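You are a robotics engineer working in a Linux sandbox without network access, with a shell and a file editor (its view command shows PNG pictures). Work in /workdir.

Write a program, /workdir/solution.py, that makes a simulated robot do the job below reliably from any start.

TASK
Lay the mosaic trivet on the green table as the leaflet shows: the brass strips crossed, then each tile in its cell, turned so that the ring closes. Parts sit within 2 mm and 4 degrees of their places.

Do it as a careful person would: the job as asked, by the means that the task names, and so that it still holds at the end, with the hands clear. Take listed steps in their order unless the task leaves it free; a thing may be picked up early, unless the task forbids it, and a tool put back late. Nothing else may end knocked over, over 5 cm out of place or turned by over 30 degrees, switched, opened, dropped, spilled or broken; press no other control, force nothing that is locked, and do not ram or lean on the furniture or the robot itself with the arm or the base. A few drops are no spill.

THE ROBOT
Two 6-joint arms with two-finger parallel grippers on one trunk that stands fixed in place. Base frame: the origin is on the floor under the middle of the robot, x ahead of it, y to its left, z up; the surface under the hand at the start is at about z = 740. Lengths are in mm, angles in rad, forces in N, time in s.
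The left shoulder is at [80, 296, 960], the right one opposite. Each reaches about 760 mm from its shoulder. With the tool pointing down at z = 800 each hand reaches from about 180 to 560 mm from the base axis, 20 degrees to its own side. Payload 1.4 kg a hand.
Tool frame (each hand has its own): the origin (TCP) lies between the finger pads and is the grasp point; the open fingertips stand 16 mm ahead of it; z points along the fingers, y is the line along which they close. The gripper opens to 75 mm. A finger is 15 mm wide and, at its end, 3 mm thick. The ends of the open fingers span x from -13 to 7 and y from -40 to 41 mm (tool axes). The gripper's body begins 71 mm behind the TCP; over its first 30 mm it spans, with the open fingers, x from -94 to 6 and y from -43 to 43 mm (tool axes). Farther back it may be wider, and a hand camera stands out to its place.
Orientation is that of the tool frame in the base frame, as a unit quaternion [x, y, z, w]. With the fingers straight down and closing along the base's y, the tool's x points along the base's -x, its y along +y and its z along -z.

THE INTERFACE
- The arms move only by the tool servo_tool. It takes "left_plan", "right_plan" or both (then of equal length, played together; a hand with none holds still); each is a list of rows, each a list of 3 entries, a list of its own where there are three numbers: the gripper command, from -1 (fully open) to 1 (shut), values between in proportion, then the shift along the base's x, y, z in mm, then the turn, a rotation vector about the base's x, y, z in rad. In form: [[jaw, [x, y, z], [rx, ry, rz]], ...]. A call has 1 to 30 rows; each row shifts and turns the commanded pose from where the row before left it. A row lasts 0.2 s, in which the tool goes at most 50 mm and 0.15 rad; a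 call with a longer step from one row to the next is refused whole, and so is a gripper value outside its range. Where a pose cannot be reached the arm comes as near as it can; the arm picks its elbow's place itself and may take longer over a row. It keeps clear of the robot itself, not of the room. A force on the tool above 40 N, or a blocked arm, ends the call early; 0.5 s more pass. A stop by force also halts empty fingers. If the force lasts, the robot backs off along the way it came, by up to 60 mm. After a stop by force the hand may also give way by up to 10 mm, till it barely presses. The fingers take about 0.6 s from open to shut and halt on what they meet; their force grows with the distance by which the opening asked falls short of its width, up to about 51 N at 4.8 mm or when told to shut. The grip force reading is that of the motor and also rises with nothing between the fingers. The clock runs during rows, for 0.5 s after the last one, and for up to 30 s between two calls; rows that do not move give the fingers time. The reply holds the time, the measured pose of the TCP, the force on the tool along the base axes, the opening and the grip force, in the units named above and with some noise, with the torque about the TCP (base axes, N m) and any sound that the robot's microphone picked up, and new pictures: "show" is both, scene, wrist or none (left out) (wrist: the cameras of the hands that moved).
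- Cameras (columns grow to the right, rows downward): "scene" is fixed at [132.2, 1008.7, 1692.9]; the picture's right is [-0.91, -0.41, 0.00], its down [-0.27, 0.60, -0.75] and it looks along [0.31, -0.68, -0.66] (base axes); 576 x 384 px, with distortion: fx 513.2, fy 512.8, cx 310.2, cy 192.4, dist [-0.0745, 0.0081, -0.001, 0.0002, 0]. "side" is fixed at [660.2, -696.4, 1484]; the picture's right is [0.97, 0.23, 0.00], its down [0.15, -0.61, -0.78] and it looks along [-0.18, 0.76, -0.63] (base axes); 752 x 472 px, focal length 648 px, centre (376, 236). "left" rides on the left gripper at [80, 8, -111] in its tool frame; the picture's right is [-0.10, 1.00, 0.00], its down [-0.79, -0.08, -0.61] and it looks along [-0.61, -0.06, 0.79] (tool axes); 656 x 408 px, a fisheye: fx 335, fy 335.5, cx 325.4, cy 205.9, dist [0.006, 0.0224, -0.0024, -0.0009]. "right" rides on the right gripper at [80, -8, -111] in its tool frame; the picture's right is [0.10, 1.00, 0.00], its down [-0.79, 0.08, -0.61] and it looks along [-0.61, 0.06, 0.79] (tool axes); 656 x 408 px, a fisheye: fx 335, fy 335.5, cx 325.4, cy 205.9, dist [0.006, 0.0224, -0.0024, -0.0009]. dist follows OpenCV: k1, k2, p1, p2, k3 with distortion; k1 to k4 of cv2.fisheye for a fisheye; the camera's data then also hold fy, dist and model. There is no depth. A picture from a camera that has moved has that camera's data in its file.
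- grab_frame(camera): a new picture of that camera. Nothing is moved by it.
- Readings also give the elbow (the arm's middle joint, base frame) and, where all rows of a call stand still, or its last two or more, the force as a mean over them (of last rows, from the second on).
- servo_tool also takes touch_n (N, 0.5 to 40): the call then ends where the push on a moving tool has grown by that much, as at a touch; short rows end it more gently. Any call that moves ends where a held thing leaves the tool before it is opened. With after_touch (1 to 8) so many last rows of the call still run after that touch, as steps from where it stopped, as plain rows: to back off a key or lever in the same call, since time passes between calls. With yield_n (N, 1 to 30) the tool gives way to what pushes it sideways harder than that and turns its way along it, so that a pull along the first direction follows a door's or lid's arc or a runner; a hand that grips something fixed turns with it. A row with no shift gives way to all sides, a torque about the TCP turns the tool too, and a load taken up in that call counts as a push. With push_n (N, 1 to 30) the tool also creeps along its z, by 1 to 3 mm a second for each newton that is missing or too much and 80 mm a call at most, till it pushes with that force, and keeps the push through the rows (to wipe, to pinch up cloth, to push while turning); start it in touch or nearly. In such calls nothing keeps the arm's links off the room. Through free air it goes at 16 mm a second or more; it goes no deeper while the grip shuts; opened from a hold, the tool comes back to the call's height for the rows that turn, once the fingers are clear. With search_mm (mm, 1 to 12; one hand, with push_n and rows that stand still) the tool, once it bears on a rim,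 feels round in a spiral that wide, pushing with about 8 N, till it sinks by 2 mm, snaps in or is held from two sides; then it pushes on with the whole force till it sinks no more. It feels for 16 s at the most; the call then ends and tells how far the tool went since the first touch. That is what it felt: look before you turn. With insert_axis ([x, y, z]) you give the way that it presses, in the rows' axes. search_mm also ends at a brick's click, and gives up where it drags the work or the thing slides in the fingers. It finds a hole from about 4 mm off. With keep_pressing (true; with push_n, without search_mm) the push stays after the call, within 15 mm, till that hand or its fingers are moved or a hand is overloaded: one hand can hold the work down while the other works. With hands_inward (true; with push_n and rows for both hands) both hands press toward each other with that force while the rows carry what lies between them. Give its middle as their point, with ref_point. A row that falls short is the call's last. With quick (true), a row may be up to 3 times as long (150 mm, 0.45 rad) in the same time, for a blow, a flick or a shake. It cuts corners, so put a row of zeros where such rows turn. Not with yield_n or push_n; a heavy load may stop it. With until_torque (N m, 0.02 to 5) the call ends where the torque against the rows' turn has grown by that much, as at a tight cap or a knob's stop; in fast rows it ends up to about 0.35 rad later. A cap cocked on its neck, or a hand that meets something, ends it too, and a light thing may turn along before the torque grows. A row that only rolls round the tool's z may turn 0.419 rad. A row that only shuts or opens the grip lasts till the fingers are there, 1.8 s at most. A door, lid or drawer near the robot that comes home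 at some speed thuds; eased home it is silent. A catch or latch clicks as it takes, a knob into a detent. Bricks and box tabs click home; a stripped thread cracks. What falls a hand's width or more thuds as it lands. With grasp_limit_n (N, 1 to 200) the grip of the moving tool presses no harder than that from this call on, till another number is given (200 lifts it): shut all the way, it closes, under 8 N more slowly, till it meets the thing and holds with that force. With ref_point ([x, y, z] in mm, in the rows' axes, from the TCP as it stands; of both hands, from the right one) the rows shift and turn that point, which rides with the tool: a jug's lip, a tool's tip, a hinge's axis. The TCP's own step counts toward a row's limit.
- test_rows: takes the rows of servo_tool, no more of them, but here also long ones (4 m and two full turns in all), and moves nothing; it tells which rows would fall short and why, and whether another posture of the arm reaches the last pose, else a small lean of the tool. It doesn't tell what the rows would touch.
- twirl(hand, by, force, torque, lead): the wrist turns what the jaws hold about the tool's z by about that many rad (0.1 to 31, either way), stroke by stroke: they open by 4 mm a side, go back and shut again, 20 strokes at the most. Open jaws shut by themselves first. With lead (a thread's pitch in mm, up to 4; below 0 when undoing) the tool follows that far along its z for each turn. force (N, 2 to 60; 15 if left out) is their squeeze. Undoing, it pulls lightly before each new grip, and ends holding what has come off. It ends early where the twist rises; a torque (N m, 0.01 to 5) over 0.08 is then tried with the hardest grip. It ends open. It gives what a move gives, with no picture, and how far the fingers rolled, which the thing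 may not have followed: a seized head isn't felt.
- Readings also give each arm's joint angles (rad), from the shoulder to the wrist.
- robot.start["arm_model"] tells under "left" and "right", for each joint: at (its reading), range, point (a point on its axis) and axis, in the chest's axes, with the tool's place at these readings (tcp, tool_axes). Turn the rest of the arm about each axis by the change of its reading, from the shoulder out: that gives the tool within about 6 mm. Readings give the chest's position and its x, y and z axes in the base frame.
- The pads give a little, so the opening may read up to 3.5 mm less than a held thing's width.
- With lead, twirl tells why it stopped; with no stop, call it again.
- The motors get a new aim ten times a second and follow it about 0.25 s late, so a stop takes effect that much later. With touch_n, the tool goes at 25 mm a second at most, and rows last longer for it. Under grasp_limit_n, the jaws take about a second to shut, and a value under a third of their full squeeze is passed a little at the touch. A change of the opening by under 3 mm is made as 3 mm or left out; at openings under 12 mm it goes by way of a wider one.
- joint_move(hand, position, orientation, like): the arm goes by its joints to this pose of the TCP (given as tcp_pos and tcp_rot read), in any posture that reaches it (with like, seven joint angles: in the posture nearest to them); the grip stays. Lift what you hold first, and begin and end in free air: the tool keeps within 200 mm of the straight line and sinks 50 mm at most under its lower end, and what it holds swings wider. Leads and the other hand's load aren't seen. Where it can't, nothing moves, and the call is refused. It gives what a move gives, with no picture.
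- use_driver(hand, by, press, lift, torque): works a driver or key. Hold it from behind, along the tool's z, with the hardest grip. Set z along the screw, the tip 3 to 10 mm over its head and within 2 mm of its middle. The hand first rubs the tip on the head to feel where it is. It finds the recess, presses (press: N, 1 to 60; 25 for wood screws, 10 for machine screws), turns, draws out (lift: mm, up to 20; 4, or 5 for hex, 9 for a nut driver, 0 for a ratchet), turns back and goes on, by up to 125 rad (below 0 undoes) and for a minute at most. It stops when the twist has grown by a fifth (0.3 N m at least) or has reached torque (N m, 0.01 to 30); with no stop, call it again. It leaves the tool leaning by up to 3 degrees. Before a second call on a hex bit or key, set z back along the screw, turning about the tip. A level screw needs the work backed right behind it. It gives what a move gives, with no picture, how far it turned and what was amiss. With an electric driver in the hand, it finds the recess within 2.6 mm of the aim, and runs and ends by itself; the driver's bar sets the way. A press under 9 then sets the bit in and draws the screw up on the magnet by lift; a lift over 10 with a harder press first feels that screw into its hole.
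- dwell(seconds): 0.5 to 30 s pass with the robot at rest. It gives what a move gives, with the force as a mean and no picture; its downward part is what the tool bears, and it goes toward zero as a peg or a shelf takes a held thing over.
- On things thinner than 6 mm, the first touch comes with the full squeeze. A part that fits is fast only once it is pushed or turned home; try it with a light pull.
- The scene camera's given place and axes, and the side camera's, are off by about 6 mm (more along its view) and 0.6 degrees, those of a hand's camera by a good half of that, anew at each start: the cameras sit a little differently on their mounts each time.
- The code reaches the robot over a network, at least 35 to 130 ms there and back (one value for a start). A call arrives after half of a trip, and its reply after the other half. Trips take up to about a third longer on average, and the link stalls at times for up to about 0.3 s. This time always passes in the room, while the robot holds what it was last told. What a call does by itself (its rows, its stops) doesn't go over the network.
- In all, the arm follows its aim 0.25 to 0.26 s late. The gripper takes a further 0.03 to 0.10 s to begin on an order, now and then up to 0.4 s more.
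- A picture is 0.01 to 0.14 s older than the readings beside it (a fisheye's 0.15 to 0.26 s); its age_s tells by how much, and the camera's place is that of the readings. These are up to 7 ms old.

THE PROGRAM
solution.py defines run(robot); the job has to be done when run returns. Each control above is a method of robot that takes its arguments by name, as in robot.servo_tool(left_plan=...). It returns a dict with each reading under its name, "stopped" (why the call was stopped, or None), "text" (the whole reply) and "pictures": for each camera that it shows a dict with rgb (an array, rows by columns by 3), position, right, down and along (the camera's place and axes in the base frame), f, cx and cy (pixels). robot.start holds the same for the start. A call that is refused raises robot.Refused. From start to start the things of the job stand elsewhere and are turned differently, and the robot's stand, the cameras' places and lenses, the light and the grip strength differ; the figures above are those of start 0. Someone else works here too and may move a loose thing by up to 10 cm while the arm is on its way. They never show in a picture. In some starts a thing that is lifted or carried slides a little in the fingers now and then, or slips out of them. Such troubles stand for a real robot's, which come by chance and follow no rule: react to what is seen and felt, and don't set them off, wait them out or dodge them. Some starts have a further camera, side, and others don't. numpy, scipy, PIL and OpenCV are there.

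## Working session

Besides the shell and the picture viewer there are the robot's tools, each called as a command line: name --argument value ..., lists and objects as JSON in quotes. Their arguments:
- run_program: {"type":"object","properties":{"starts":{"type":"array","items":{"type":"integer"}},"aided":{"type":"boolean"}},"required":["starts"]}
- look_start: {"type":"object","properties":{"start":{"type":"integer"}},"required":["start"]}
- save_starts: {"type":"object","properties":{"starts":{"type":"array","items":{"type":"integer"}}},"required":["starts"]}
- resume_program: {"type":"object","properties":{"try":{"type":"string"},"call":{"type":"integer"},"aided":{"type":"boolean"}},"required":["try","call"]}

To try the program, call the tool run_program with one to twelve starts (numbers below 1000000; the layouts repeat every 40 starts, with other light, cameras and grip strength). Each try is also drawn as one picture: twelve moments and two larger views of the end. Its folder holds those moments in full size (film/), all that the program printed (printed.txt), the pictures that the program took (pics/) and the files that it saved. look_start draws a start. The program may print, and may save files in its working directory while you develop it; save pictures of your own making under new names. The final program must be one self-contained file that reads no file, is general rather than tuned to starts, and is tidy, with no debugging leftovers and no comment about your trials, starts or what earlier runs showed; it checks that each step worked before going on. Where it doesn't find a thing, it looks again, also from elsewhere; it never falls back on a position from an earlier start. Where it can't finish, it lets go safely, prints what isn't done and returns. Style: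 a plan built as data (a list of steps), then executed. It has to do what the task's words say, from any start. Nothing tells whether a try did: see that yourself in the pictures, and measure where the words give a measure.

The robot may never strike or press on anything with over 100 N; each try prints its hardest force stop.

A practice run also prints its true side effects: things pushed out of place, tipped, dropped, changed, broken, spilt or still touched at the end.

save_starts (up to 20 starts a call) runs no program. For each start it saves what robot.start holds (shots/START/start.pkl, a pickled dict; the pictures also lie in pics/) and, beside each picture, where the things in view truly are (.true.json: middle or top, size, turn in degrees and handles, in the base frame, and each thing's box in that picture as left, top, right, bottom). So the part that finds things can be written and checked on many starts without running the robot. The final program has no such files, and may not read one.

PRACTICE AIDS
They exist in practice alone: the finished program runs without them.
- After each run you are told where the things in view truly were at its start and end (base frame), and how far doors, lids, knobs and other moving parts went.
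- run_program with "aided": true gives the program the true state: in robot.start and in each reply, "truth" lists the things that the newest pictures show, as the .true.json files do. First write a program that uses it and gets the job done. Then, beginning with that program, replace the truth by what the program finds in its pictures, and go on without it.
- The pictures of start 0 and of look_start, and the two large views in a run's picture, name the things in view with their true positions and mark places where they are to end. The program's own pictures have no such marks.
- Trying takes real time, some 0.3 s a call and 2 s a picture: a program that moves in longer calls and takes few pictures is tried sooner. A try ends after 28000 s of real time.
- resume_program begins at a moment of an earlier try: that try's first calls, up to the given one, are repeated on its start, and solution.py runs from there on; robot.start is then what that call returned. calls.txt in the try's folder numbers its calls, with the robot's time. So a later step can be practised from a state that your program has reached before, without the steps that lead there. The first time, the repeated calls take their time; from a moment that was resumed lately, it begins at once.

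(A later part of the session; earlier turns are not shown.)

```bash
cd /workdir; cat src/p3_arm.py src/p5_planner.py
```

```text
# ---------------------------------------------------------------------------- arms

HANDS = ("left", "right")
TURNING_JOINTS = [0, 1, 3, 4, 5, 6]
ELBOW = 2
DOWN = pose(axes=np.diag([-1.0, 1.0, -1.0]))
FINGERTIP = np.array([6.3, 0.0, 16.0])
OPEN = 75.0


def hand_pose(place, yaw, lean):
    """The tool at a place, heading along yaw with its fingers leaning forward (degrees)."""
    return pose(place) @ spin(np.radians(yaw)) @ spin(np.radians(lean), (0, -1, 0)) @ DOWN


class Arm:
    """An arm's geometry, its calibration and its last readings."""

    def __init__(self, start, hand):
        self.hand = hand
        self.side = 1 if hand == "left" else -1
        model = start["arm_model"][hand]
        chest = pose(start["chest position"], squared_up(np.transpose(start["chest axes"])))
        self.rest = np.array(model["at"])[TURNING_JOINTS]
        self.limits = np.array(model["range"])[TURNING_JOINTS].T
        self.limits[0, ELBOW] = 0.4
        self.pivots = apply(chest, np.array(model["point"])[TURNING_JOINTS])
        self.axes = unit(np.array(model["axis"])[TURNING_JOINTS] @ chest[:3, :3].T)
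        self.rest_tool = chest @ pose(model["tcp"], squared_up(np.transpose(model["tool_axes"])))
        self.errors = np.zeros(9)
        self.correction = np.eye(4)
        self.read(start)
        self.aim = self.joints
        self.sag = np.zeros(6)
        self.settlings = 0
        self.adrift = False
        self.jaw = -1.0
        picture = start["pictures"][hand]
        axes = squared_up(np.transpose([picture["right"], picture["down"], picture["along"]]))
        self.mount = inverse(self.reading) @ pose(picture["position"], axes)
        self.held = None
        self.grip = None

    def read(self, reply):
        self.joints = np.array(reply[f"{self.hand}_joint angles"])[TURNING_JOINTS]
        self.reading = pose(reply[f"{self.hand}_tcp_pos"],
                            Rotation.from_quat(reply[f"{self.hand}_tcp_rot"]).as_matrix())
        self.width = reply[f"{self.hand}_width"]
        # The tool's place is read more finely than the joints are.
        tool, jacobian = self.forward(self.joints)
        weighted = jacobian.T / np.repeat([0.12, 0.0007], 3) ** 2
        self.joints += np.linalg.solve(weighted @ jacobian + np.eye(6) / 0.0006 ** 2,
                                       weighted @ world_step(tool, self.reading))

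    def forward(self, joints):
        """The tool's pose at these joint angles, and how each joint shifts and turns it."""
        link = np.eye(4)
        pivots, axes = np.empty((2, 6, 3))
        for index, angle in enumerate(joints - self.rest):
            pivots[index], axes[index] = apply(link, self.pivots[index]), link[:3, :3] @ self.axes[index]
            swing = turn(self.axes[index] * angle)
            link = link @ pose(self.pivots[index] - swing @ self.pivots[index], swing)
        tool = link @ self.rest_tool
        return tool, np.vstack([np.cross(axes, tool[:3, 3] - pivots).T, axes.T])

    def calibrated(self, joints):
        """The same for joints that read so, given the errors of their zeros and of the arm's foot."""
        tool, jacobian = self.forward(joints + self.errors[:6])
        return pose(self.errors[6:]) @ tool, jacobian

    def tool_at(self, joints):
        return self.calibrated(joints)[0]

    @property
    def tool(self):
        return self.correction @ self.tool_at(self.joints)

    def solve(self, target, seed=None):
        """Joint readings that put the tool at the target, and by how much they miss it."""
        if seed is None:
            offset = target[:3, 3] - 167 * target[:3, 2] - self.pivots[0]
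            seed = np.array([self.axes[0, 2] * np.arctan2(offset[1], offset[0]), 0.7, 1.5, 0.7, 1.57, 0.0])
        joints, scale = np.clip(seed, *self.limits), np.array([1, 1, 1, 200, 200, 200.0])
        for _ in range(30):
            tool, jacobian = self.calibrated(joints)
            error, jacobian = world_step(tool, target) * scale, jacobian * scale[:, None]
            free = np.ones(6, bool)
            for _ in range(2):
                usable = jacobian * free
                step = np.linalg.solve(usable.T @ usable + 30 * np.eye(6), usable.T @ error)
                free &= np.where(step < 0, joints > self.limits[0], joints < self.limits[1])
            moved = np.clip(joints + step * min(1, 0.5 / (np.abs(step).max() + 1e-9)), *self.limits)
            joints, change = moved, np.abs(moved - joints).max()
            if change < 1e-4:
                break
        return joints, np.linalg.norm(error)

    def joints_for(self, target):
        return self.solve(inverse(self.correction) @ target, self.joints)[0]

    def rows_through(self, aims, stride):
        """Rows that take the command through these joint angles, at most stride mm at a time."""
        rows = []
        for aim in aims:
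            step = world_step(self.forward(self.aim)[0], self.forward(aim)[0])
            count = int(max(np.linalg.norm(step[:3]) / stride, np.linalg.norm(step[3:]) / 0.14)) + 1
            rows += [[self.jaw, (step[:3] / count).tolist(), (step[3:] / count).tolist()]] * count
            self.aim = aim
        return rows

    def view(self, picture, joints):
        view = View(picture, self.tool_at(joints) @ self.mount)
        view.mask_hand(self.mount, self.width)
        return view

    def find_mount(self, pictures):
        """Correct the camera's place on the hand by where the fingers show in its pictures."""
        fits = [fit(View(picture, self.mount), Fingers(self.width), np.eye(4), spread(3.5, 0.3, 0.3))
                for picture in pictures]
        step = np.median([step_between(np.eye(4), seen.pose) for seen in fits], 0)
        self.mount = inverse(stepped(np.eye(4), step)) @ self.mount


# ---------------------------------------------------------------------------- choosing grasps

LEANS = (-15, 0, 10, 20, 28, 35, 41, 46, 50, 53)
HOVER = 40.0
LEVEL = 0.045
FULL_REACH = 690.0
TIPS = np.array([0.0, 0.0, FINGERTIP[2], 1.0])
ARM_BEAM = pose((0, 0, 795)), np.array([192.0, 500.0, 50.0])

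# A pinch lies so far back from the part's middle, with the jaws so wide, and may be askew by
# some degrees, which reaches farther. Only an exact pinch tells how the part sits in the fingers.
Pinch = namedtuple("Pinch", "back width askew exact cost leans", defaults=[LEANS])
TILE_PINCHES = (Pinch(0, 64, 0, True, 0), Pinch(12, 64, 0, True, 1),
                *(Pinch(19 - abs(askew) / 2, 75, askew, False, 2 + abs(askew) / 8) for askew in (0, -12, 12, -24, 24)))
STANDING_PINCHES = (Pinch(14, 26, 0, True, 0), Pinch(50, 26, 0, True, 1.5),
                    *(Pinch(back, 15, askew, False, 2 + abs(askew) / 10)
                      for back in (14, 50) for askew in (-15, 15, -30, 30)))
FLAT_PINCHES = (Pinch(0, 30, 0, True, 0), Pinch(50, 30, 0, False, 2),
                *(Pinch(0, 36, askew, False, 5) for askew in (-25, 25)))
RAKE_PINCHES = (Pinch(66, 26, 0, True, 0, (35, 41)),)

# The tool's pose in the part's axes is twist @ hold before the fingers close, and hold after.
Grasp = namedtuple("Grasp", "arm hold twist width exact")
Move = namedtuple("Move", "cost grasp goal")


class Trouble(Exception):
    """A step didn't go as meant."""


def hand_points(width):
    """Points on the outside of the fingers, the gripper's body, the camera and the wrist."""
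    finger = np.array([(6.3, 2.6, 16), (-5.3, 2.6, 16), (6.3, 5, 2), (-18, 2, 2), (6.3, 7.5, -11),
                       (-30, 2, -11), (6.4, 16, -31), (6.4, 24, -51), (-55, 2, -40)]) + (0, width / 2, 0)
    body = [(6, 43, -71), (-45, 43, -71), (-94, 43, -71), (-94, 14, -71), (45, 25, -100), (92, 22, -104),
            (35, 40, -167)]
    one = np.vstack([finger, body])
    return np.vstack([one, one * (1, -1, 1)])


def part_points(part):
    return np.array(list(product(np.linspace(-1, 1, 5), (-1, 1), (-1, 1)))) * part.half


def box_gaps(box, points):
    return (np.abs(apply(inverse(box[0]), points)) - box[1]).max(1)


def extent(part, direction):
    """The part's size along a direction given in its own axes."""
    return 2 * np.abs(direction[:3]) @ part.half


def grasp_pose(height, back, lean):
    """The tool with the lowest corner of its fingertips at this height."""
    middle = height + 5.8 * abs(np.sin(np.radians(lean)))
    return hand_pose((-back, 0, middle), 0, lean) @ pose((-0.5, 0, -FINGERTIP[2]))


def lean_of(tool):
    return np.degrees(np.arccos(-tool[2, 2]))


def grasps(part, arms, only=None):
    """The ways to take hold of the part as it lies, each as a move that goes nowhere yet."""
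    if isinstance(part, Tile):
        pinches, quarters, axis, height = TILE_PINCHES, range(4), UP, 0.0
    elif part.flat:
        pinches, quarters, axis, height = FLAT_PINCHES, (0, 2), UP, -STRIP_HALF[1]
    else:
        pinches, quarters, axis, height = STANDING_PINCHES, (0, 2), AHEAD, -2.0
    for arm, pinch, quarter in product(arms, only or pinches, quarters):
        side = uppermost(part.pose) @ spin(quarter * np.pi / 2)
        twist = side @ spin(np.radians(pinch.askew), axis) @ inverse(side)
        for lean in pinch.leans:
            # A leaning finger has to stay between the strips that cross the one it holds.
            back = pinch.back - (0.4 * max(lean - 15, 0) if pinch is STANDING_PINCHES[0] else 0)
            yield Move(pinch.cost + ((lean - 15) / 20) ** 2,
                       Grasp(arm, side @ grasp_pose(height, back, lean), twist, pinch.width, pinch.exact), None)


def distance_from(arm, place):
    """How far out the arm has to reach for a place. An arm that falls short does so the more when it is stretched."""
    way = (place - arm.pivots[0])[:2]
    return max(np.linalg.norm(way), np.linalg.norm(way - 1.5 * arm.errors[6:8]))


def grip_angle(grip):
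    """How far the fingers lean when the strip that they hold is level."""
    return np.degrees(np.arctan2(grip[2, 0], -grip[0, 0]) % (2 * np.pi))


def swung(grip, angle):
    """The grip after the strip has turned between the pads to this angle."""
    pads = np.array([0.5, 0, 11])
    return pose(pads) @ spin(np.radians(angle - grip_angle(grip)), LEFT) @ pose(-pads) @ grip


def sloping(foot, slope):
    """A strip that slopes down by so many degrees along the foot's x, and rests there on its end."""
    return foot @ spin(np.radians(slope), LEFT) @ pose(STRIP_HALF * (-1, 0, np.sign(90 - slope)))


def inward(arm, part):
    return unit((arm.pivots[0] - part.pose[:3, 3]) * (1, 1, 0))


def raking_pose(arm, foot, slope):
    """The tool when the strip that it holds slopes down and away from the shoulder to this place."""
    ahead, aside, _ = foot - arm.pivots[0]
    return sloping(pose(foot) @ spin(np.arctan2(aside, ahead)), slope) @ inverse(arm.grip)


def swing_poses(grip, foot, slopes, angle):
    """The tool's way while a strip that rests on its end goes from one slope to another and turns to the angle."""
    return [sloping(foot, slope) @ inverse(swung(grip, now))
            for slope, now in np.linspace((slopes[0], grip_angle(grip)), (slopes[1], angle), 7)]


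def cheapest(moves):
    return sorted((move for move in moves if move.cost < np.inf), key=lambda move: move.cost)


def unlike(moves, count):
    """The cheapest moves that differ in the arm or in the side from which it takes the part."""
    return cheapest({(move.grasp.arm, *move.grasp.hold[:3, 1].round()): move for move in moves[::-1]}.values())[:count]


class Planner:
    """Chooses arms, grasps and paths by what the arms can reach and what is in the way."""

    def __init__(self, world):
        self.world = world
        self.troubled = []

    @staticmethod
    def strain(arm, tool):
        """A cost that rises near the ends of the joints' ranges and is endless out of reach."""
        if tool[2, 2] > -0.3:
            return np.inf
        joints, miss = arm.solve(tool)
        if miss > 1:
            return np.inf
        room = np.minimum(joints - arm.limits[0], arm.limits[1] - joints)
        margins = np.where(np.arange(6) == ELBOW, 0.5, 0.2)
        return (7 * np.sum(np.maximum(1 - room / margins, 0) ** 2)
                + 0.6 * (joints[4] - np.pi / 2) ** 2 + 0.05 * joints[5] ** 2)

    def crowding(self, tool, width, boxes):
        """A cost that rises as the hand, leaning a little more than meant, comes near anything."""
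        local = hand_points(width)
        points = apply(tool @ pose(FINGERTIP) @ spin(0.05, LEFT) @ pose(-FINGERTIP), local)
        flat, tall = self.world.clutter.gaps(points, self.world.table)
        for box in boxes:
            flat = np.minimum(flat, box_gaps(box, points))
        tall = np.minimum(tall, box_gaps(ARM_BEAM, points))
        behind = FINGERTIP[2] - local[:, 2]
        flat = np.where(behind > 0, np.minimum(flat, points[:, 2] - self.world.table), flat)
        margins = 3 + 0.14 * behind
        return ((np.where(behind > 40, 12, 2) * np.clip(1 - flat / margins, 0, 3) ** 2).max()
                + 6 * np.clip(1 - tall / (margins + 12), 0, 3).max() ** 2)

    def cost(self, arm, tool, width, boxes):
        """What it costs to bring the hand down to this pose."""
        strain = self.strain(arm, tool)
        if strain < np.inf:
            strain = max(strain, self.strain(arm, pose(UP * HOVER) @ tool))
        if strain == np.inf:
            return strain
        again = sum(other is arm and np.linalg.norm(step_between(where, tool) / np.repeat([80, 0.5], 3)) < 1
                    for other, where in self.troubled)
        return strain + self.crowding(tool, width, boxes) + 3 * again

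    def picking(self, part, moves, where):
        """The moves with the cost added of picking the part up there, cheapest first."""
        boxes = self.world.boxes(part)
        clutter = self.world.clutter
        if (isinstance(part, Strip) and not part.flat and abs(where[2, 0]) < LEVEL
                and where[2, 3] > self.world.table + 7 and clutter.to_covered[clutter.grid.index(where[:3, 3])] < 12):
            # The holder has ribs under a strip's ends.
            moves = [move for move in moves if abs((move.grasp.hold @ TIPS)[0]) < 30]
        return cheapest(Move(cost + self.cost(grasp.arm, where @ grasp.twist @ grasp.hold, grasp.width, boxes),
                             grasp, goal) for cost, grasp, goal in moves)

    def placing(self, part, moves, goals, weight=1):
        """The moves taken on to each of their arm's goals, cheapest first."""
        boxes = self.world.boxes(part)
        return cheapest(Move(cost + weight * self.cost(grasp.arm, goal @ grasp.hold,
                                                       extent(part, grasp.hold[:, 1]), boxes), grasp, goal)
                        for cost, grasp, _ in moves for goal in goals[grasp.arm])

    def seating(self, part, moves, goals):
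        """The same where the part has to fit, so that the camera needs to see it from above."""
        return cheapest(Move(cost + max(lean_of(goal @ grasp.hold) - 30, 0) ** 2 / 45, grasp, goal)
                        for cost, grasp, goal in self.placing(part, moves, goals, 2))

    def route(self, part, goals, pinches=None):
        """The next move toward the goals that each arm has, and whether it gets there or only to a better grasp."""
        arms = self.world.arms.values()
        exact = [move for move in grasps(part, goals, pinches) if move.grasp.exact]
        level = np.abs(part.pose[2, :3]).max() > 0.9995 or isinstance(part, Tile)
        direct = self.seating(part, self.picking(part, exact, part.pose), goals)[:1] if level else []
        if direct and direct[0].cost < 6:
            return direct[0], True
        firsts = unlike(self.picking(part, grasps(part, arms), part.pose), 3)
        finishes = unlike(self.seating(part, exact, goals), 3)
        staged = []
        for spot in self.free_spots(part):
            stops = self.placing(part, firsts, dict.fromkeys(arms, [spot]))
            seconds = stops and self.picking(part, finishes, spot)
            if seconds:
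                staged.append(stops[0]._replace(cost=stops[0].cost + seconds[0].cost + 2))
        best = min(direct + staged, key=lambda move: move.cost, default=None)
        if best is None:
            raise Trouble(f"the {part.name} is out of reach")
        return best, any(best is move for move in direct)

    def room(self, part, where, boxes):
        """How far the part, lying there, would be from anything else."""
        clutter, points = self.world.clutter, apply(where, part_points(part))
        return min([clutter.to_covered[clutter.grid.index(points)].min()]
                   + [(np.abs(apply(inverse(other), points)) - half)[:, :2].max(1).min() for other, half in boxes])

    def pull(self, arm, tile, reach):
        """The shift, nearly square to one of its sides, that best draws in a tile from beyond the reach, if any does."""
        frame, ways = self.world.frame, [np.zeros(3)]
        fixed = [(frame.pose @ wall, frame.wall_half) for wall in frame.walls] + [frame.handle()]
        least = min(self.room(tile, tile.pose, fixed) - 8, 6)
        for quarter, slant in product(range(4), (0.1, 0.35)):
            along = unit((levelled(tile.pose) @ spin(quarter * np.pi / 2))[:3, 0] + slant * inward(arm, tile))
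            ways.append(along * next((run for run in range(0, 60, 10)
                                      if self.room(tile, pose(along * (run + 10)) @ tile.pose, fixed) < least), 60))
        distances = [distance_from(arm, tile.pose[:3, 3] + way) for way in ways]
        return ways[np.argmin(distances)] if distances[0] > reach and min(distances) < distances[0] - 15 else None

    def free_spots(self, part):
        """Poses for the part on bare table within easy reach."""
        world, spots = self.world, []
        boxes, lying = world.boxes(part), inverse(uppermost(part.pose))
        for x, y, yaw in product(range(270, 420, 35), range(-240, 241, 60), range(0, 360, 30)):
            where = pose((x, y, world.table + extent(part, lying[2]) / 2)) @ spin(np.radians(yaw)) @ lying
            detour = np.hypot(x - 330, y - np.clip(part.pose[1, 3], -120, 120))
            spots.append((min(self.room(part, where, boxes), 45) - 0.03 * detour, where))
        return [where for _, where in sorted(spots, key=lambda spot: -spot[0])[:72]]

    def resting_place(self, arm):
        """Where the arm can set down what it holds."""
        part, hold = arm.held, inverse(arm.grip)
        part.pose = hand_pose((300, 0, 0), 0, 20) @ arm.grip
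        part.pose[:3, 3] = arm.tool[:3, 3]
        moves = self.placing(part, [Move(0, Grasp(arm, hold, np.eye(4), 0, False), None)],
                             {arm: self.free_spots(part)})
        if not moves:
            raise Trouble(f"there is no room to set the {part.name} down")
        return moves[0].goal

    def swing_way(self, arm, slopes, angle):
        """The tool's way for swinging the strip that the arm holds about a foot on bare table."""
        arm.held.pose = pose(arm.tool[:3, 3])
        boxes = self.world.boxes()
        ways = [swing_poses(arm.grip, spot @ pose(STRIP_HALF * (1, 0, -1)), slopes, angle)
                for spot in self.free_spots(arm.held)]
        costs = [self.cost(arm, tools[0], 3, boxes) + self.cost(arm, tools[-1], 3, boxes) for tools in ways]
        if min(costs) == np.inf:
            raise Trouble("there is no room to swing the strip")
        return ways[np.argmin(costs)]

    def viewpoints(self, place, headings, best_lean):
        """Arms and poses from which a place is seen along the headings (degrees, cost), best first and unlike."""
        boxes, looks = self.world.boxes(), []
        for arm, (yaw, extra), lean, distance in product(self.world.arms.values(), headings,
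                                                         (-15, 0, 15, 30, 42), (185, 240)):
            sight = apply(arm.mount, distance * np.array([0, -np.sin(0.3), np.cos(0.3)]))
            tool = hand_pose(place, yaw, lean) @ pose(-sight)
            strain = self.strain(arm, tool)
            if strain < np.inf and not hidden_by([ARM_BEAM], (tool @ arm.mount)[:3, 3], (place - 30 * AHEAD)[None])[0]:
                looks.append((strain + self.crowding(tool, OPEN, boxes) + extra + ((lean - best_lean) / 25) ** 2
                              + (distance - 185) / 40 + np.linalg.norm((tool - arm.tool)[:3, 3]) / 300, yaw, arm, tool))
        looks.sort(key=lambda look: look[0])
        while looks and looks[0][0] < 15:
            _, yaw, arm, tool = looks[0]
            yield arm, tool
            looks = [look for look in looks if np.cos(np.radians(look[1] - yaw)) < 0.85]

    def views_of(self, part):
        """Viewpoints for a part: a strip from its side, a tile from above."""
        if isinstance(part, Tile):
            return self.viewpoints(part.pose[:3, 3], [(yaw, 0) for yaw in range(-120, 121, 40)], 5)
        along = np.degrees(heading(part.pose))
        return self.viewpoints(part.pose[:3, 3], [(along + side * (90 + off), (off / 30) ** 2)
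                                                  for side in (-1, 1) for off in (0, -25, 25, -45, 45)],
                               0 if part.flat else 28)

    def path(self, arm, goal):
        """Joint angles along a way to the goal that stays low, but clear of everything."""
        world, start = self.world, arm.tool_at(arm.joints)
        end = arm.solve(goal)[0]
        count = int(max(np.linalg.norm(goal[:3, 3] - start[:3, 3]) / 45, np.abs(end - arm.joints).max() / 0.25)) + 1
        if count == 1:
            return [end]
        local = hand_points(arm.width)
        if arm.held:
            local = np.vstack([local, apply(arm.grip, part_points(arm.held))])
        stations = []
        for share in np.linspace(0, 1, count + 1):
            seed = arm.joints + share * (end - arm.joints)
            tool = pose(start[:3, 3] + share * (goal - start)[:3, 3], arm.tool_at(seed)[:3, :3])
            points = apply(tool, local)
            near_tall = world.clutter.to_tall[world.clutter.grid.index(points)] < 25
            floor = world.table + np.where(near_tall, Clutter.tall + 20, 48)
            stations.append((seed, tool, max((floor - points[:, 2]).max(), 0)))
        lifts = ndimage.maximum_filter1d([lift for _, _, lift in stations], 3)
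        return [arm.solve(pose(UP * lift) @ tool, seed)[0] for (seed, tool, _), lift in zip(stations, lifts)] + [end]
```

```bash
cd /workdir; sed -n 1,330p src/p7_job.py
```

```text
# ---------------------------------------------------------------------------- doing the job

# Where the left hand looks from: x, y, height over the table, yaw and lean. The right mirrors it.
SURVEY = ((300, 200, 160, -5, 7), (490, 320, 170, -60, 0), (560, 330, 170, 60, 20), (530, 240, 160, 57, 12),
          (540, 240, 170, 25, 12), (540, 90, 160, -20, 22), (420, 70, 170, -10, 2), (270, 90, 170, -20, -12))
HANDOVER = (420.0, 0.0, 130.0)
SURVEY_SHIFTS = ((0, 0, 0), (-25, -35, 22), (15, 40, -22))

# A part goes in tilted, so that one corner or end leads. A leg of its way takes some rows and
# ends with the lead so far short of its place, so deep under the rim and so far aside, and with
# the part so tilted and so turned about the lead (degrees). Aims beyond a contact press on it.
Leg = namedtuple("Leg", "rows short depth aside tilt swing")
Way = namedtuple("Way", "hover catch home aim proud release")
STRIP_WAY = Way(Leg(0, 2.5, -5, 0, 3.5, 0),
                (Leg(3, 2.5, 3, 0, 3.5, 0), Leg(2, 2.5, 5, 3, 3.5, 0), Leg(4, 2.5, 6, -3, 3.5, 0),
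                 Leg(2, 2.5, 7, 0, 3.5, 0)),
                (Leg(3, -4, 9, 0, 3.5, 0), Leg(2, -6, 10, 2.5, 3.5, 0), Leg(4, -6, 11, -2.5, 3.5, 0),
                 Leg(3, -6, 12, 0, 1, 0), Leg(3, -6, 13, 0, 0, 2), Leg(6, -6, 14, 0, 0, -2),
                 Leg(3, -3, 16, 0, 0, 0)),
                (1.6, 1.3, 4, 0.8), 2.5, 14.0)
TILE_WAY = Way(Leg(0, 2.5, -5, 0, 4.5, 0),
               (Leg(5, 2.5, 7, 0, 4.5, 0),),
               (Leg(4, -5, 8, 0, 4.5, 0), Leg(2, -5, 9, 0, 3.5, 2), Leg(4, -5, 10, 0, 2, -2),
                Leg(3, -3, 13, 0, 0, 0)),
               (2.0, 2.0, 4.5, 1.0), 7.0, 53.0)


def strip_doubt(along, across, height, pitch, yaw):
    return np.diag(np.r_[along, across, height, np.radians([0.1, pitch, yaw])] ** 2)


class Job:
    def __init__(self, robot):
        self.world = World(robot.start)
        self.planner = Planner(self.world)
        self.motion = Motion(robot, self.world, self.planner)
        self.arms = list(self.world.arms.values())
        self.surveys = 0
        self.sure = False

    # ---- looking

    def survey(self):
        """Look over the whole table, each time from other places, for the frame and every loose part."""
        world, taken = self.world, []
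        ahead, aside, swing = SURVEY_SHIFTS[self.surveys % len(SURVEY_SHIFTS)]
        self.surveys += 1
        for arm in self.arms:
            self.motion.set_jaws(arm, OPEN)
        for stations in zip(SURVEY, SURVEY[::-1]):
            self.motion.play({arm: self.planner.path(arm, hand_pose(
                (x + ahead, (y + aside) * arm.side, world.table + height), (yaw + swing) * arm.side, lean))
                for arm, (x, y, height, yaw, lean) in zip(self.arms, stations)})
            pictures = self.motion.pictures(self.arms)
            taken += [(arm, arm.joints, pictures[arm.hand]) for arm in self.arms]
        if world.frame.pose is None:
            for arm in self.arms:
                arm.find_mount([picture for owner, _, picture in taken if owner is arm])
        shots = [(arm, joints, arm.view(picture, joints)) for arm, joints, picture in taken]
        if not world.find_frame(shots):
            raise Trouble("the frame wasn't found")
        world.find_parts([view for _, _, view in shots])
        dbg_world(world)  #D

    def looks_at(self, part, count):
        """Pictures of a part from some unlike viewpoints, taken as they are asked for."""
        for arm, tool in islice(self.planner.views_of(part), count):
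            self.motion.set_jaws(arm, OPEN)
            self.motion.travel(arm, tool)
            yield arm, self.motion.look(arm)

    def sight_frame(self, arm, view):
        """Find the frame in a close picture, which tells where the hand truly is."""
        boxes = [(part.pose, part.half) for part in self.world.loose_parts()]
        if arm.held:
            boxes.append((arm.tool @ arm.grip, arm.held.half))
        found = any(self.world.sight_frame(arm, arm.joints, view, boxes, doubt)
                    for doubt in (spread(0.3, 0.01, 0.1, 0.01), spread(8, 0.01, 4, 0.01)))
        if found:
            arm.correction = view.eye @ inverse(arm.tool_at(arm.joints) @ arm.mount)
        return found

    def sight_part(self, view, part, doubt):
        """Find a part near where it is thought to lie. Tells whether it was there."""
        boxes, doubt = self.world.boxes(part), in_axes(doubt, inverse(uppermost(part.pose))[:3, :3])
        seen = fit(view, part, part.pose, doubt, boxes)
        show(view, part, seen, boxes, part.name)  #D
        dbg("    part sup %.2f vis %.2f" % (seen.support, seen.visible), dbg_step(part.pose, seen.pose, levelled(part.pose) @ uppermost(part.pose)))  #D
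        surprise = step_between(part.pose, seen.pose)
        if seen.support > 0.5 and seen.visible > 0.25 and surprise @ np.linalg.solve(doubt, surprise) < 30:
            part.pose = seen.pose
            return True
        return False

    def sight_held(self, arm):
        """See where the fingers are over the frame. Tells whether it also showed how the part sits in them."""
        arm.correction = np.eye(4)
        view, part = self.motion.look(arm), arm.held
        self.check_grip(arm)
        doubts = ((spread(2, 2, 1), spread(5, 7, 2)) if isinstance(part, Tile)
                  else (strip_doubt(3, 0.7, 0.5, 0.3, 0.7), strip_doubt(8, 1, 2, 2, 1)))
        seen = fit(view, part, arm.tool @ arm.grip, doubts[0])
        if seen.support < 0.75:
            seen = max(seen, fit(view, part, arm.tool @ arm.grip, doubts[1]), key=lambda other: other.support)
        show(view, part, seen, (), "held")  #D
        dbg("    held sup %.2f vis %.2f" % (seen.support, seen.visible), dbg_step(arm.tool @ arm.grip, seen.pose))  #D
        if seen.support > 0.58:
            arm.grip = inverse(arm.tool) @ seen.pose
        if not self.sight_frame(arm, view):
            raise Trouble("the frame isn't where it was")
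        return seen.support > 0.58

    def inspect_strip(self, strip):
        """Look at a strip from its side, to see how it lies and where its notches are."""
        for _, view in self.looks_at(strip, 3):
            boxes = self.world.boxes(strip)
            seen, other = (strip_fit(view, strip.pose, self.world.table, boxes, flat)
                           for flat in (strip.flat, not strip.flat))
            dbg("    side", "%.2f %.2f" % (seen.support, other.support))  #D
            seen = other if other.support > seen.support + 0.15 else seen
            show(view, strip, seen, boxes, "side")  #D
            evidence = notch_evidence(view, seen.pose)
            dbg("    side sup %.2f vis %.2f notch %.2f" % (seen.support, seen.visible, evidence), seen.pose[:3, 3], np.degrees(seen.pose[2, :2]))  #D
            if seen.support > 0.65 and seen.visible > 0.5 and abs(evidence) > 0.6:
                strip.pose = levelled(seen.pose) if abs(seen.pose[2, 0]) < LEVEL else seen.pose
                strip.pose = strip.pose @ spin(0 if evidence > 0 else np.pi, AHEAD)
                strip.inspected = True
                return
        raise Trouble("a strip isn't where it was")

    def inspect_tile(self, tile):
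        """Find a tile that lies only roughly where it is thought to."""
        if not any(self.world.find_again(tile, view) for _, view in self.looks_at(tile, 2)):
            raise Trouble(f"the {tile.name} isn't where it was")

    def shows_seated(self, view, part, seat):
        where, tile = self.world.frame.pose @ seat, isinstance(part, Tile)
        boxes = [box for box in self.world.boxes(part) if not np.allclose(box[0], where)]
        seen = fit(view, part, where, spread(0.6, 3, 0.8, 3) if tile else strip_doubt(0.6, 0.6, 3, 2, 0.3), boxes)
        if tile:
            # A faint outline lets a free fit tilt, so a level fit that is as good counts first.
            level = fit(view, part, where, spread(0.5, 0.4, 0.6, 0.4), boxes)
            seen = level if level.support > max(0.66, seen.support - 0.05) else seen
        show(view, part, seen, boxes, "seat")  #D
        off = apply(inverse(where) @ seen.pose, part_points(part)) - part_points(part)
        dbg("    SEAT sup %.2f vis %.2f" % (seen.support, seen.visible), dbg_step(where, seen.pose, self.world.frame.pose), np.abs(off).max(0))  #D
        return seen.support > 0.5 and seen.visible > 0.3 and np.abs(off).max() < 2.3

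    def confirm(self, part, seat):
        """Whether the part is in its seat, as seen from up to three sides."""
        seen, part.pose = part.pose, self.world.frame.pose @ seat
        if any(self.sight_frame(arm, view) and self.shows_seated(view, part, seat)
               for arm, view in self.looks_at(part, 3)):
            return True
        part.pose = seen
        return False

    # ---- picking up and setting down

    def align(self, arm, target, point, within):
        """Settle till a point that rides with the tool is near enough along, across, in height and in yaw."""
        across = target[:3, 1] * (1, 1, 0)
        for attempt in range(6):
            miss = (arm.tool @ point - target @ point)[:3] @ np.c_[np.cross(across, UP), across, UP]
            miss = np.r_[miss, np.degrees(world_step(target, arm.tool)[5])]
            dbg("    align", miss.round(1))  #D
            if np.abs(miss / within).max() < 1 + 0.15 * attempt:
                return
            self.motion.settle(arm, target)
        raise Trouble("the hand doesn't get to its place")

    def check_grip(self, arm, slack=0.0):
        excess = arm.width - extent(arm.held, arm.grip[1])
        if not -3.6 - slack < excess < 1.8 + slack or arm.width < 0.6:
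            part, arm.held = arm.held, None
            raise Trouble(f"the {part.name} isn't between the fingers")

    def approach(self, part, grasp, width):
        """Bring the hand over a part and see from there where it truly lies."""
        arm, tool, tile = grasp.arm, part.pose @ grasp.twist @ grasp.hold, isinstance(part, Tile)
        self.motion.set_jaws(arm, width)
        self.motion.travel(arm, pose(UP * HOVER + unit(tool[:3, 0] * (1, 1, 0)) * (0 if tile else 30)) @ tool)
        doubt = spread(8, 2, 6, 4) if tile else strip_doubt(3, 5, 1.5, 0.7, 3)
        if not (self.sight_part(self.motion.look(arm), part, doubt)
                or self.sight_part(self.motion.look(arm), part, 3 * doubt)):
            raise Trouble(f"the {part.name} isn't where it was")
        self.motion.play({arm: [arm.joints_for(pose(UP * 22) @ part.pose @ grasp.twist @ grasp.hold) + arm.sag]}, 15.0)

    def pick(self, part, grasp):
        motion, arm = self.motion, grasp.arm

        def tool(lift=0.0):
            return pose(UP * lift) @ part.pose @ grasp.twist @ grasp.hold

        self.approach(part, grasp, grasp.width)
        if isinstance(part, Tile):
            motion.settle(arm, tool(1))
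            if lean_of(tool()) < 43:
                self.sight_part(motion.look(arm), part, spread(2, 1, 2))
            self.align(arm, tool(), TIPS, (4, 3, 1.8, 2.5))
        elif grasp.exact and not part.flat and abs(part.pose[2, 0]) < LEVEL:
            motion.settle(arm, tool(7))
            part.pose = pose(UP * motion.touch(arm, tool(-3))) @ part.pose
            self.sight_part(motion.look(arm), part, strip_doubt(4, 2, 0.4, 0.7, 1))
            self.align(arm, tool(), TIPS, (3, 1.5, 2, 1.2))
        else:
            motion.settle(arm, tool(9))
            self.sight_part(motion.look(arm), part, strip_doubt(3, 2, 1, 0.7, 1))
            self.align(arm, tool(9), TIPS, (5, 2, 5, 2))
            motion.touch(arm, tool(2 if part.flat else 1))
        motion.set_jaws(arm, 0)
        dbg("    width", arm.width)  #D
        grip = inverse(grasp.hold)
        slip = step_between(grip, inverse(arm.tool) @ part.pose @ grasp.twist)
        closing = np.tile(np.abs(grasp.hold[:3, 1]) > 0.5, 2)
        arm.held, arm.grip = part, stepped(grip, slip * (closing ^ [True, True, True, False, False, False]))
        self.check_grip(arm, 0 if grasp.exact else 14)
        motion.shift(arm, UP * 34)

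    def let_go(self, arm, width):
        self.motion.relax(arm)
        arm.held.pose, arm.held = arm.tool @ arm.grip, None
        self.motion.set_jaws(arm, width)
        self.motion.shift(arm, UP * 30)

    def set_down(self, arm, goal):
        part = arm.held
        self.motion.travel(arm, pose(UP * 20) @ goal @ inverse(arm.grip))
        self.motion.glide(arm, [(8, pose(UP * -7) @ goal @ inverse(arm.grip))], 5)
        self.let_go(arm, min(arm.width + 15, OPEN))
        part.pose = levelled(part.pose)
        part.pose[2, 3] = goal[2, 3]
        if isinstance(part, Strip):
            part.inspected = False

    def take(self, part, goals, pinches=None):
        """Pick the part up for one of the goals and give the move, or else only bring it to a better place."""
        move, final = self.planner.route(part, goals, pinches)
        dbg("  move", part.name, move.grasp.arm.hand, "cost %.1f" % move.cost, final, "lean %.0f" % np.degrees(np.arcsin(-(part.pose @ move.grasp.hold)[2, 0])), "back %.0f" % np.linalg.norm(apply(move.grasp.hold, (0, 0, 16))[:2]), "twist %.0f" % np.degrees(np.linalg.norm(turn_vector(move.grasp.twist[:3, :3]))), "from", part.pose[:2, 3].round(), "to", move.goal[:2, 3].round())  #D
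        self.pick(part, move.grasp)
        if final:
            return move
        self.set_down(move.grasp.arm, move.goal)
        if isinstance(part, Tile) and not move.grasp.exact:
            self.inspect_tile(part)
        return None

    def shift_to(self, part, spots):
        """Move the part to one of the spots on the table, or else to one from which it can be taken there."""
        move = self.take(part, dict.fromkeys(self.arms, spots))
        if move:
            self.set_down(move.grasp.arm, move.goal)

    # ---- drawing far tiles in

    def swing(self, arm, slopes, angle):
        """Rest the end of the held strip on the table, and turn it in a loose grip to the angle."""
        motion, tools = self.motion, self.planner.swing_way(arm, slopes, angle)
        motion.travel(arm, pose(UP * 20) @ tools[0])
        motion.squeeze(arm, LOOSE)
        arm.grip = swung(arm.grip, angle)
        try:
            motion.glide(arm, [(4, pose(UP * -4) @ tool) for tool in tools], 3)
        finally:
            motion.squeeze(arm, FIRM)
        self.check_grip(arm)

    def sight_from_rake(self, arm, tile):
        """Find the tile from a place that the arm reaches with ease, and see that the strip points down."""
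        tools = (raking_pose(arm, tile.pose[:3, 3] + inward(arm, tile) * short + UP * 55, 62)
                 for short in range(60, 400, 20))
        self.motion.travel(arm, next(tool for tool in tools if arm.solve(tool)[0][ELBOW] > 1.1))
        view = self.motion.look(arm)
        self.check_grip(arm)
        seen = fit(view, arm.held, arm.tool @ arm.grip, strip_doubt(3, 0.5, 6, 5, 0.5))
        show(view, arm.held, seen, (), "held")  #D
        dbg("    held sup %.2f vis %.2f" % (seen.support, seen.visible), dbg_step(arm.tool @ arm.grip, seen.pose))  #D
        if seen.support < 0.4:
            raise Trouble("the strip hasn't swung round")
        if not (self.sight_part(view, tile, spread(10, 2, 10, 3)) or self.world.find_again(tile, view)):
            raise Trouble(f"the {tile.name} isn't where it was")

    def rake(self, arm, tile, way):
        """Put the end of the held strip down behind the tile and draw the tile along the way."""
        along = unit(way)
        behind = tile.pose[:3, 3] - along * (tile.half[0] / np.abs(along @ tile.pose[:3, :2]).max() + 9)

        def tool(slope, run, lift):
            overhang = -inward(arm, tile) * 2 * tile.half[2] / np.tan(np.radians(slope))
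            return raking_pose(arm, behind + overhang + along * run + UP * (lift - tile.half[2]), slope)

        slope = next((slope for slope in (60, 55, 50, 45) if self.planner.strain(arm, tool(slope, 0, 15)) < 2), 40)
        self.motion.travel(arm, tool(slope, 0, 70))
        self.motion.settle(arm, tool(slope, 0, 40))
        self.align(arm, tool(slope, 0, 40), arm.grip @ (STRIP_HALF[0], 0, 0, 1), (4, 3, 5, 3))
        run = np.linalg.norm(way) + 9
        self.motion.glide(arm, [(10, tool(slope, 0, -3)), (16, tool(slope, run, -2))], 2)
        self.motion.glide(arm, [(3, tool(slope, run - 14, 5)), (5, tool(slope, run - 14, 60))], 1)
        tile.pose = pose(way) @ tile.pose

    def take_rake(self, arm):
        """Take a standing strip by its end and swing it round till it points along the fingers."""
        for _ in range(MOVES):
            strip = min((strip for strip in self.world.strips if not strip.flat), default=None,
                        key=lambda strip: np.linalg.norm(strip.pose[:2, 3] - (330, 120 * arm.side)))
            if strip is None:
                break
            if not strip.inspected:
                self.inspect_strip(strip)
            elif self.take(strip, {arm: self.planner.free_spots(strip)}, RAKE_PINCHES):
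                arm.grip = arm.grip @ spin(np.pi * (arm.grip[2, 2] > 0), AHEAD)
                arm.grip = arm.grip @ spin(np.pi * (arm.grip[0, 0] > 0))
                self.swing(arm, (100, 125), 103)
                return self.motion.shift(arm, UP * 45)
        raise Trouble("there is no strip to rake with")

    def draw_in(self, arm, tile):
        """Clear the way in front of a far tile, and rake it in with a strip."""
        way = inward(arm, tile)
        for other in self.world.tiles.values():
            if other is not tile and other.pose is not None and any(
                    np.linalg.norm(other.pose[:3, 3] - tile.pose[:3, 3] - way * run) < 62 for run in (35, 70)):
                self.shift_to(other, self.planner.free_spots(other)[:24])
        self.take_rake(arm)
        for _ in range(2):
            self.sight_from_rake(arm, tile)
            way = self.planner.pull(arm, tile, FULL_REACH - 20)
            dbg("  pull", tile.name, arm.hand, tile.pose[:3, 3], way)  #D
```

```bash
cd /workdir; sed -n 331,610p src/p7_job.py; cat dev/hook.py
```

```text
            if way is None:
                break
            self.rake(arm, tile, way)
        self.put_away(arm)

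    def gather_tiles(self, _):
        """See that every tile is found, and that none lies too far out for the fingers."""
        tiles = self.world.tiles.values()
        for _ in range(3):
            pairs = [(min(self.arms, key=lambda arm: distance_from(arm, tile.pose[:3, 3])), tile)
                     for tile in tiles if tile.pose is not None]
            far = [(arm, tile) for arm, tile in pairs if self.planner.pull(arm, tile, FULL_REACH) is not None]
            if not far:
                break
            self.draw_in(*min(far, key=lambda pair: pair[1].pose[0, 3]))
            self.survey()
        if any(tile.pose is None for tile in tiles):
            raise Trouble("a tile wasn't found")

    def put_away(self, arm):
        """Set down what the arm holds on bare table."""
        if isinstance(arm.held, Strip) and arm.grip[2, 0] > 0.9:
            self.swing(arm, (60, 0), 30)
            self.let_go(arm, 20)
        else:
            self.set_down(arm, self.planner.resting_place(arm))

    # ---- turning strips over

    def stand_up(self, strip, seat):
        """Stand a flat strip on edge, the way up that the seat needs, by passing it from hand to hand."""
        place = pose((*HANDOVER[:2], self.world.table + HANDOVER[2]))
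        goals = {arm: [place @ spin(arm.side * np.pi / 4, AHEAD) @ spin(about) @ inverse(uppermost(seat))
                       for about in (0, np.pi)] for arm in self.arms}
        move = self.take(strip, goals)
        if move is None:
            return
        motion, giver = self.motion, move.grasp.arm
        taker = next(arm for arm in self.arms if arm is not giver)
        motion.travel(giver, move.goal @ inverse(giver.grip))
        motion.settle(giver, move.goal @ inverse(giver.grip))
        strip.pose = giver.tool @ giver.grip
        side = uppermost(seat) @ spin(0 if strip.pose[0, 0] > 0 else np.pi)

        def tool(depth):
            return strip.pose @ side @ grasp_pose(STRIP_HALF[2] - depth, 50, 10)

        def finds_strip(depth):
            motion.set_jaws(taker, 30)
            motion.settle(taker, tool(depth))
            motion.set_jaws(taker, 0)
            dbg("    probe", depth, taker.width, giver.width, dbg_step(tool(depth), taker.tool))  #D
            return taker.width > 0.6

        motion.set_jaws(taker, 30)
        motion.travel(taker, tool(-50), alone=False)
        motion.look(taker)  #D
        first = next((depth for depth in range(-6, 20, 4) if finds_strip(depth)), None)
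        if first is None or not finds_strip(first + 4):
            motion.shift(taker, -60 * taker.tool[:3, 2])
            raise Trouble("the other hand doesn't find the strip")
        giver.held, taker.held = None, strip
        taker.grip = inverse(side @ grasp_pose(-2, 50, 10))
        motion.set_jaws(giver, 30)
        motion.shift(giver, -60 * giver.tool[:3, 2])
        self.check_grip(taker)
        self.put_away(taker)

    def lay_flat(self, strip):
        """Tip over a strip that stands the wrong way up."""
        tipped = pose((0, 0, 3)) @ spin(np.pi / 4, AHEAD)
        self.shift_to(strip, [spot @ uppermost(spot) @ tipped @ inverse(uppermost(spot))
                              for spot in self.planner.free_spots(strip)[:24]])

    # ---- putting in

    def leading_corner(self, arm, seat):
        """The direction, in the frame's axes, of the end or corner that goes in first: one that the camera sees."""
        lead = np.round(unit((seat @ inverse(arm.grip))[:3, 0] * (1, 1, 0)))
        if isinstance(arm.held, Strip):
            return lead
        sideways = np.cross(UP, lead)
        beside = [np.linalg.norm((other.seat - seat)[:3, 3] - PITCH * sideways) < 9 for other in self.world.frame.parts]
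        return lead - sideways if any(beside) else lead + sideways

    def insert(self, arm, seat):
        """Lower the part's lead into its seat, push it against the sides there, and then all of it down."""
        frame, motion, part = self.world.frame, self.motion, arm.held
        way = TILE_WAY if isinstance(part, Tile) else STRIP_WAY
        lead = self.leading_corner(arm, seat)
        corner = seat[:3, 3] + lead * part.half[0] - UP * part.half[2]
        leading = inverse(seat) @ np.r_[corner, 1]

        def tool(leg):
            place = corner - lead * leg.short + np.cross(UP, lead) * leg.aside + UP * (WALL_HEIGHT - leg.depth)
            axes = turn(UP * np.radians(leg.swing)) @ turn(np.cross(UP, lead) * np.radians(leg.tilt))
            return frame.pose @ pose(place, axes) @ pose(-corner) @ seat @ inverse(arm.grip)

        def follow(legs, tail):
            motion.glide(arm, [(leg.rows, tool(leg)) for leg in legs], tail)
            where = inverse(frame.pose) @ arm.tool @ arm.grip
            dbg("    went lead", ((where @ leading)[:3] - corner).round(1), dbg_step(seat, where, np.eye(4)), lead[:2], arm.width)  #D
            return where

        motion.travel(arm, tool(way.hover._replace(depth=-20)))
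        for tries in range(4):
            if not self.sight_held(arm) and tries > 1:
                break
            motion.settle(arm, tool(way.hover))
            self.sight_frame(arm, motion.look(arm))
            self.align(arm, tool(way.hover), arm.grip @ leading, way.aim)
            if (follow(way.catch, 3) @ leading)[2] < WALL_HEIGHT - 1.8:
                if (follow(way.home, 4) - seat)[2, 3] < way.proud:
                    return self.let_go(arm, way.release)
            self.motion.look(arm)  #D
            motion.shift(arm, UP * 22)
        raise Trouble(f"the {part.name} doesn't go in")

    def lay(self, part, seats):
        """Move a part toward one of its seats. Tells whether it is in."""
        frame = self.world.frame
        move = self.take(part, dict.fromkeys(self.arms, [frame.pose @ seat for seat in seats]))
        if move is None:
            return False
        arm, seat = move.grasp.arm, min(seats, key=lambda seat: np.abs(frame.pose @ seat - move.goal).sum())
        self.insert(arm, seat)
        view = self.motion.look(arm) if isinstance(part, Tile) else None
        if not (view and self.sight_frame(arm, view) and self.shows_seated(view, part, seat)
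                or self.confirm(part, seat)):
            raise Trouble(f"the {part.name} isn't in its seat")
        frame.take_in(part, seat)
        return True

    def already_in(self, part, seats):
        """Whether a part that was taken for loose is in one of its seats after all."""
        frame = self.world.frame
        for seat in seats:
            off = step_between(frame.pose @ seat, part.pose)
            if np.linalg.norm(off[:3]) < 10 and np.linalg.norm(off[3:]) < 0.15 and self.confirm(part, seat):
                frame.take_in(part, seat)
                return True
        return False

    def choose_strip(self, seat):
        """The nearest strip that stands the right way up, else a flat one, else any."""
        middle = (self.world.frame.pose @ seat)[:3, 3]
        loose = sorted((part for part in self.world.loose_parts() if isinstance(part, Strip)),
                       key=lambda strip: np.linalg.norm(strip.pose[:3, 3] - middle))
        for strip in loose:
            if not strip.inspected:
                self.inspect_strip(strip)
            if strip.pose[2, 2] * seat[2, 2] > 0.7:
                return strip
        if len(loose) + len(self.world.frame.parts) < 4 and not any(strip.flat for strip in loose):
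            raise Trouble("a strip wasn't found")
        return max(loose, key=lambda strip: strip.flat)

    def lay_strip(self, seat):
        seats = [seat, seat @ spin(np.pi)]
        for _ in range(MOVES):
            strip = self.choose_strip(seat)
            if strip.flat:
                self.stand_up(strip, seat)
            elif strip.pose[2, 2] * seat[2, 2] < 0:
                self.lay_flat(strip)
            elif self.already_in(strip, seats) or self.lay(strip, seats):
                return
        raise Trouble("no strip gets to the seat")

    def lay_tile(self, colour):
        tile = self.world.tiles[colour]
        if tile in self.world.frame.parts:
            return
        if tile.pose is None:
            raise Trouble(f"the {tile.name} wasn't found")
        seats = [tile.home @ spin(quarter * np.pi / 2) for quarter in range(4 if tile.pattern == "centre" else 1)]
        if not (self.already_in(tile, seats) or any(self.lay(tile, seats) for _ in range(MOVES))):
            raise Trouble(f"the {tile.name} doesn't get to its seat")

    def check_tiles(self, _):
        """Look at the whole trivet once more, and lay any tile that isn't in its seat."""
        frame, tiles = self.world.frame, self.world.tiles
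        unseen = [tile for tile in tiles.values() if tile in frame.parts]
        for tile in unseen:
            tile.pose = frame.pose @ tile.seat
        for arm, view in self.looks_at(unseen[0], 2) if unseen else ():
            if self.sight_frame(arm, view):
                unseen = [tile for tile in unseen if not self.shows_seated(view, tile, tile.seat)]
            if not unseen:
                break
        for tile in unseen:
            if not self.confirm(tile, tile.seat):
                frame.parts.remove(tile)
                raise Trouble(f"the {tile.name} has left its seat")
        for colour in tiles:
            self.lay_tile(colour)

    # ---- going through the plan

    def free_hands(self):
        """Lift the hands off whatever they touch, and set down what they hold on bare table."""
        for arm in self.arms:
            if arm.held and arm.width < 0.6:
                arm.held = None
            if not arm.held:
                self.motion.set_jaws(arm, min(arm.width + 14, OPEN))
            if arm.tool[2, 3] < self.world.table + 80:
                self.motion.shift(arm, UP * (50 if arm.adrift else 35))
            if arm.adrift:
                self.motion.regain(arm)
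        for arm in self.arms:
            if arm.held:
                self.put_away(arm)

    def attempt(self, step):
        """Do a step, starting afresh from a new look at the table after any trouble."""
        for _ in range(ATTEMPTS):
            try:
                if not self.sure:
                    self.free_hands()
                    self.survey()
                    self.sure = True
                step.action(self, step.subject)
                return True
            except Trouble as trouble:
                print(f"{step.name}: {trouble}")
                dbg("TROUBLE", trouble)  #D
                self.planner.troubled += [(arm, arm.tool) for arm in self.arms]
                self.sure = False
        return False

    def leave(self):
        for _ in range(3):
            try:
                self.free_hands()
                for arm in self.arms:
                    self.motion.park(arm)
                return
            except Trouble as trouble:
                print(f"clearing the hands: {trouble}")


# ---------------------------------------------------------------------------- the plan

# A step that is needed has to be done before any later one can be.
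Step = namedtuple("Step", "name action subject needed")
NOTCHES_UP = pose((0, 0, STRIP_HALF[2])) @ spin(np.pi / 2)
NOTCHES_DOWN = pose((0, 0, STRIP_HALF[2])) @ spin(np.pi, AHEAD)
ATTEMPTS, MOVES = 5, 7

PLAN = [
    Step("all tiles within reach", Job.gather_tiles, None, False),
    Step("lower strip near the handle", Job.lay_strip, pose(AHEAD * PITCH / 2) @ NOTCHES_UP, True),
    Step("lower strip far from the handle", Job.lay_strip, pose(-AHEAD * PITCH / 2) @ NOTCHES_UP, True),
    Step("upper strip on the left", Job.lay_strip, pose(LEFT * PITCH / 2) @ NOTCHES_DOWN, True),
    Step("upper strip on the right", Job.lay_strip, pose(-LEFT * PITCH / 2) @ NOTCHES_DOWN, True),
    *(Step(f"{colour} tile", Job.lay_tile, colour, False)
      for colour in ("black", "purple", "teal", "red", "orange", "brown", "yellow", "green", "blue")),
    Step("every tile in its seat", Job.check_tiles, None, True),
]


def run(robot):
    job, undone = Job(robot), []
    for index, step in enumerate(PLAN):
        dbg("STEP", step.name)  #D
        if not job.attempt(step) and step.needed:
            undone = PLAN[index:]
            break
    job.leave()
    if undone:
        loose = [tile.name for tile in job.world.tiles.values() if tile not in job.world.frame.parts]
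        print(f"Not done: {undone[0].name}, and what follows. Not laid: {', '.join(loose)}.")
    else:
        print("The trivet is laid.")


# ======================= development hook
import pickle as _pickle, traceback as _tb, time as _time, os as _os
np.set_printoptions(suppress=True, linewidth=200, precision=1)
_LOG, _LINES, _SHOW, _FITS = [], [], None, []
def dbg(*a, level=1):
    line = "%3d " % (len(_LOG) - 1) + " ".join(str(x) for x in a)
    _LINES.append(line)
    if level == 0: print(line)
def dbg_step(a, b, axes=None):
    s = world_step(a, b)
    R = (a if axes is None else axes)[:3, :3]
    return "%s %s" % ((s[:3] @ R).round(1), np.degrees(s[3:] @ R).round(1))
def dbg_world(w):
    dbg("strips", [t.pose[:3, 3].round().tolist() for t in w.strips])
    dbg("tiles", {c: t.pose[:3, 3].round().tolist() if t.pose is not None else None for c, t in w.tiles.items()})
    dbg("errors", [(a.errors * np.r_[[1000] * 6, 1, 1, 1]).round() for a in w.arms.values()])
def show(view, body, seen, boxes, name):
    shape = outline(view, body, seen.pose, boxes)
    if len(shape.pixels):
        o, f = nearest_edges(view, shape, 1.5)
        _FITS.append((len(_LOG) - 1, name, shape.pixels.astype(np.float32), f & (np.abs(o) < .9)))
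def shot(job, arm):
    r = job.motion.play({arm: []}, rest=1, show="both")
    if "truth" not in r: return
    T = r["truth"]; T = T["things"] if isinstance(T, dict) else T
    mid = (arm.tool @ arm.grip)[:3, 3]
    s = min((t for t in T if "strip" in t["name"]), key=lambda t: np.linalg.norm(np.array(t["centre"]) - mid))
    t = max((t for t in T if "tile" in t["name"]), key=lambda t: t["centre"][0])
    dbg("model", mid.round(), "slope %.0f" % np.degrees(np.arcsin(-(arm.tool @ arm.grip)[2, 0])), "lean %.0f" % lean_of(arm.tool), "true", s["centre"], s["yaw"], s["tilt"], s["foot_top_z"], "tile", t["centre"], t["yaw"], "w", arm.width, level=0)
class _Logged:
    def __init__(s, robot):
        s.robot, s.start, s.Refused = robot, robot.start, robot.Refused
        s.note("start", {}, robot.start)
    def note(s, name, k, r):
        r = dict(r)
        r["pictures"] = {c: {**p, "rgb": cv2.imencode(".png", np.asarray(p["rgb"]), [cv2.IMWRITE_PNG_COMPRESSION, 1])[1]} for c, p in (r.get("pictures") or {}).items()}
        _LOG.append((name, k, r))
    def __getattr__(s, name):
        def call(**k):
            r = getattr(s.robot, name)(**k)
            for p in (r.get("pictures") or {}).values(): p["_n"] = len(_LOG)
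            s.note(name, k, r)
            if r.get("stopped"): dbg("STOPPED", r["stopped"][:150], level=0)
            for key in r:
                if "sound" in key or "heard" in key: dbg("SOUND", r[key], level=0)
            return r
        return call
_run = run
def run(robot):
    t0 = _time.process_time()
    try:
        _run(_Logged(robot))
    except Exception:
        print(_tb.format_exc()[-700:]); _LINES.append(_tb.format_exc())
    finally:
        print("calls", len(_LOG), "pictures", sum(len(l[2]["pictures"]) for l in _LOG), "cpu %.0f" % (_time.process_time() - t0))
        open("trace.txt", "w").write("\n".join(_LINES) + "\n")
        _pickle.dump(_LOG, open("log.pkl", "wb")); _pickle.dump(_FITS, open("fits.pkl", "wb")); _pickle.dump(_FITARGS, open("fitargs.pkl", "wb"))
_FITARGS = []
def dbg_fit(view, body, expected, covariance, boxes, best):
    import sys as _s
    kind = ("frame", [(getattr(p, "colour", None), p.seat) for p in body.parts]) if isinstance(body, Frame) else ("tile", body.colour) if isinstance(body, Tile) else ("strip", None) if isinstance(body, Strip) else None
    f = _s._getframe(2); names = [f.f_code.co_name, f.f_back and f.f_back.f_code.co_name]
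    if kind and getattr(view, "origin", None): _FITARGS.append(dict(origin=view.origin, eye=view.eye.copy(), kind=kind, expected=expected, cov=covariance, boxes=list(boxes), by=names, best=tuple(best)))
_view0 = Arm.view
def _view(self, picture, joints):
    v = _view0(self, picture, joints); v.origin = (picture.get("_n"), self.hand, self.mount, self.width); return v
Arm.view = _view
```

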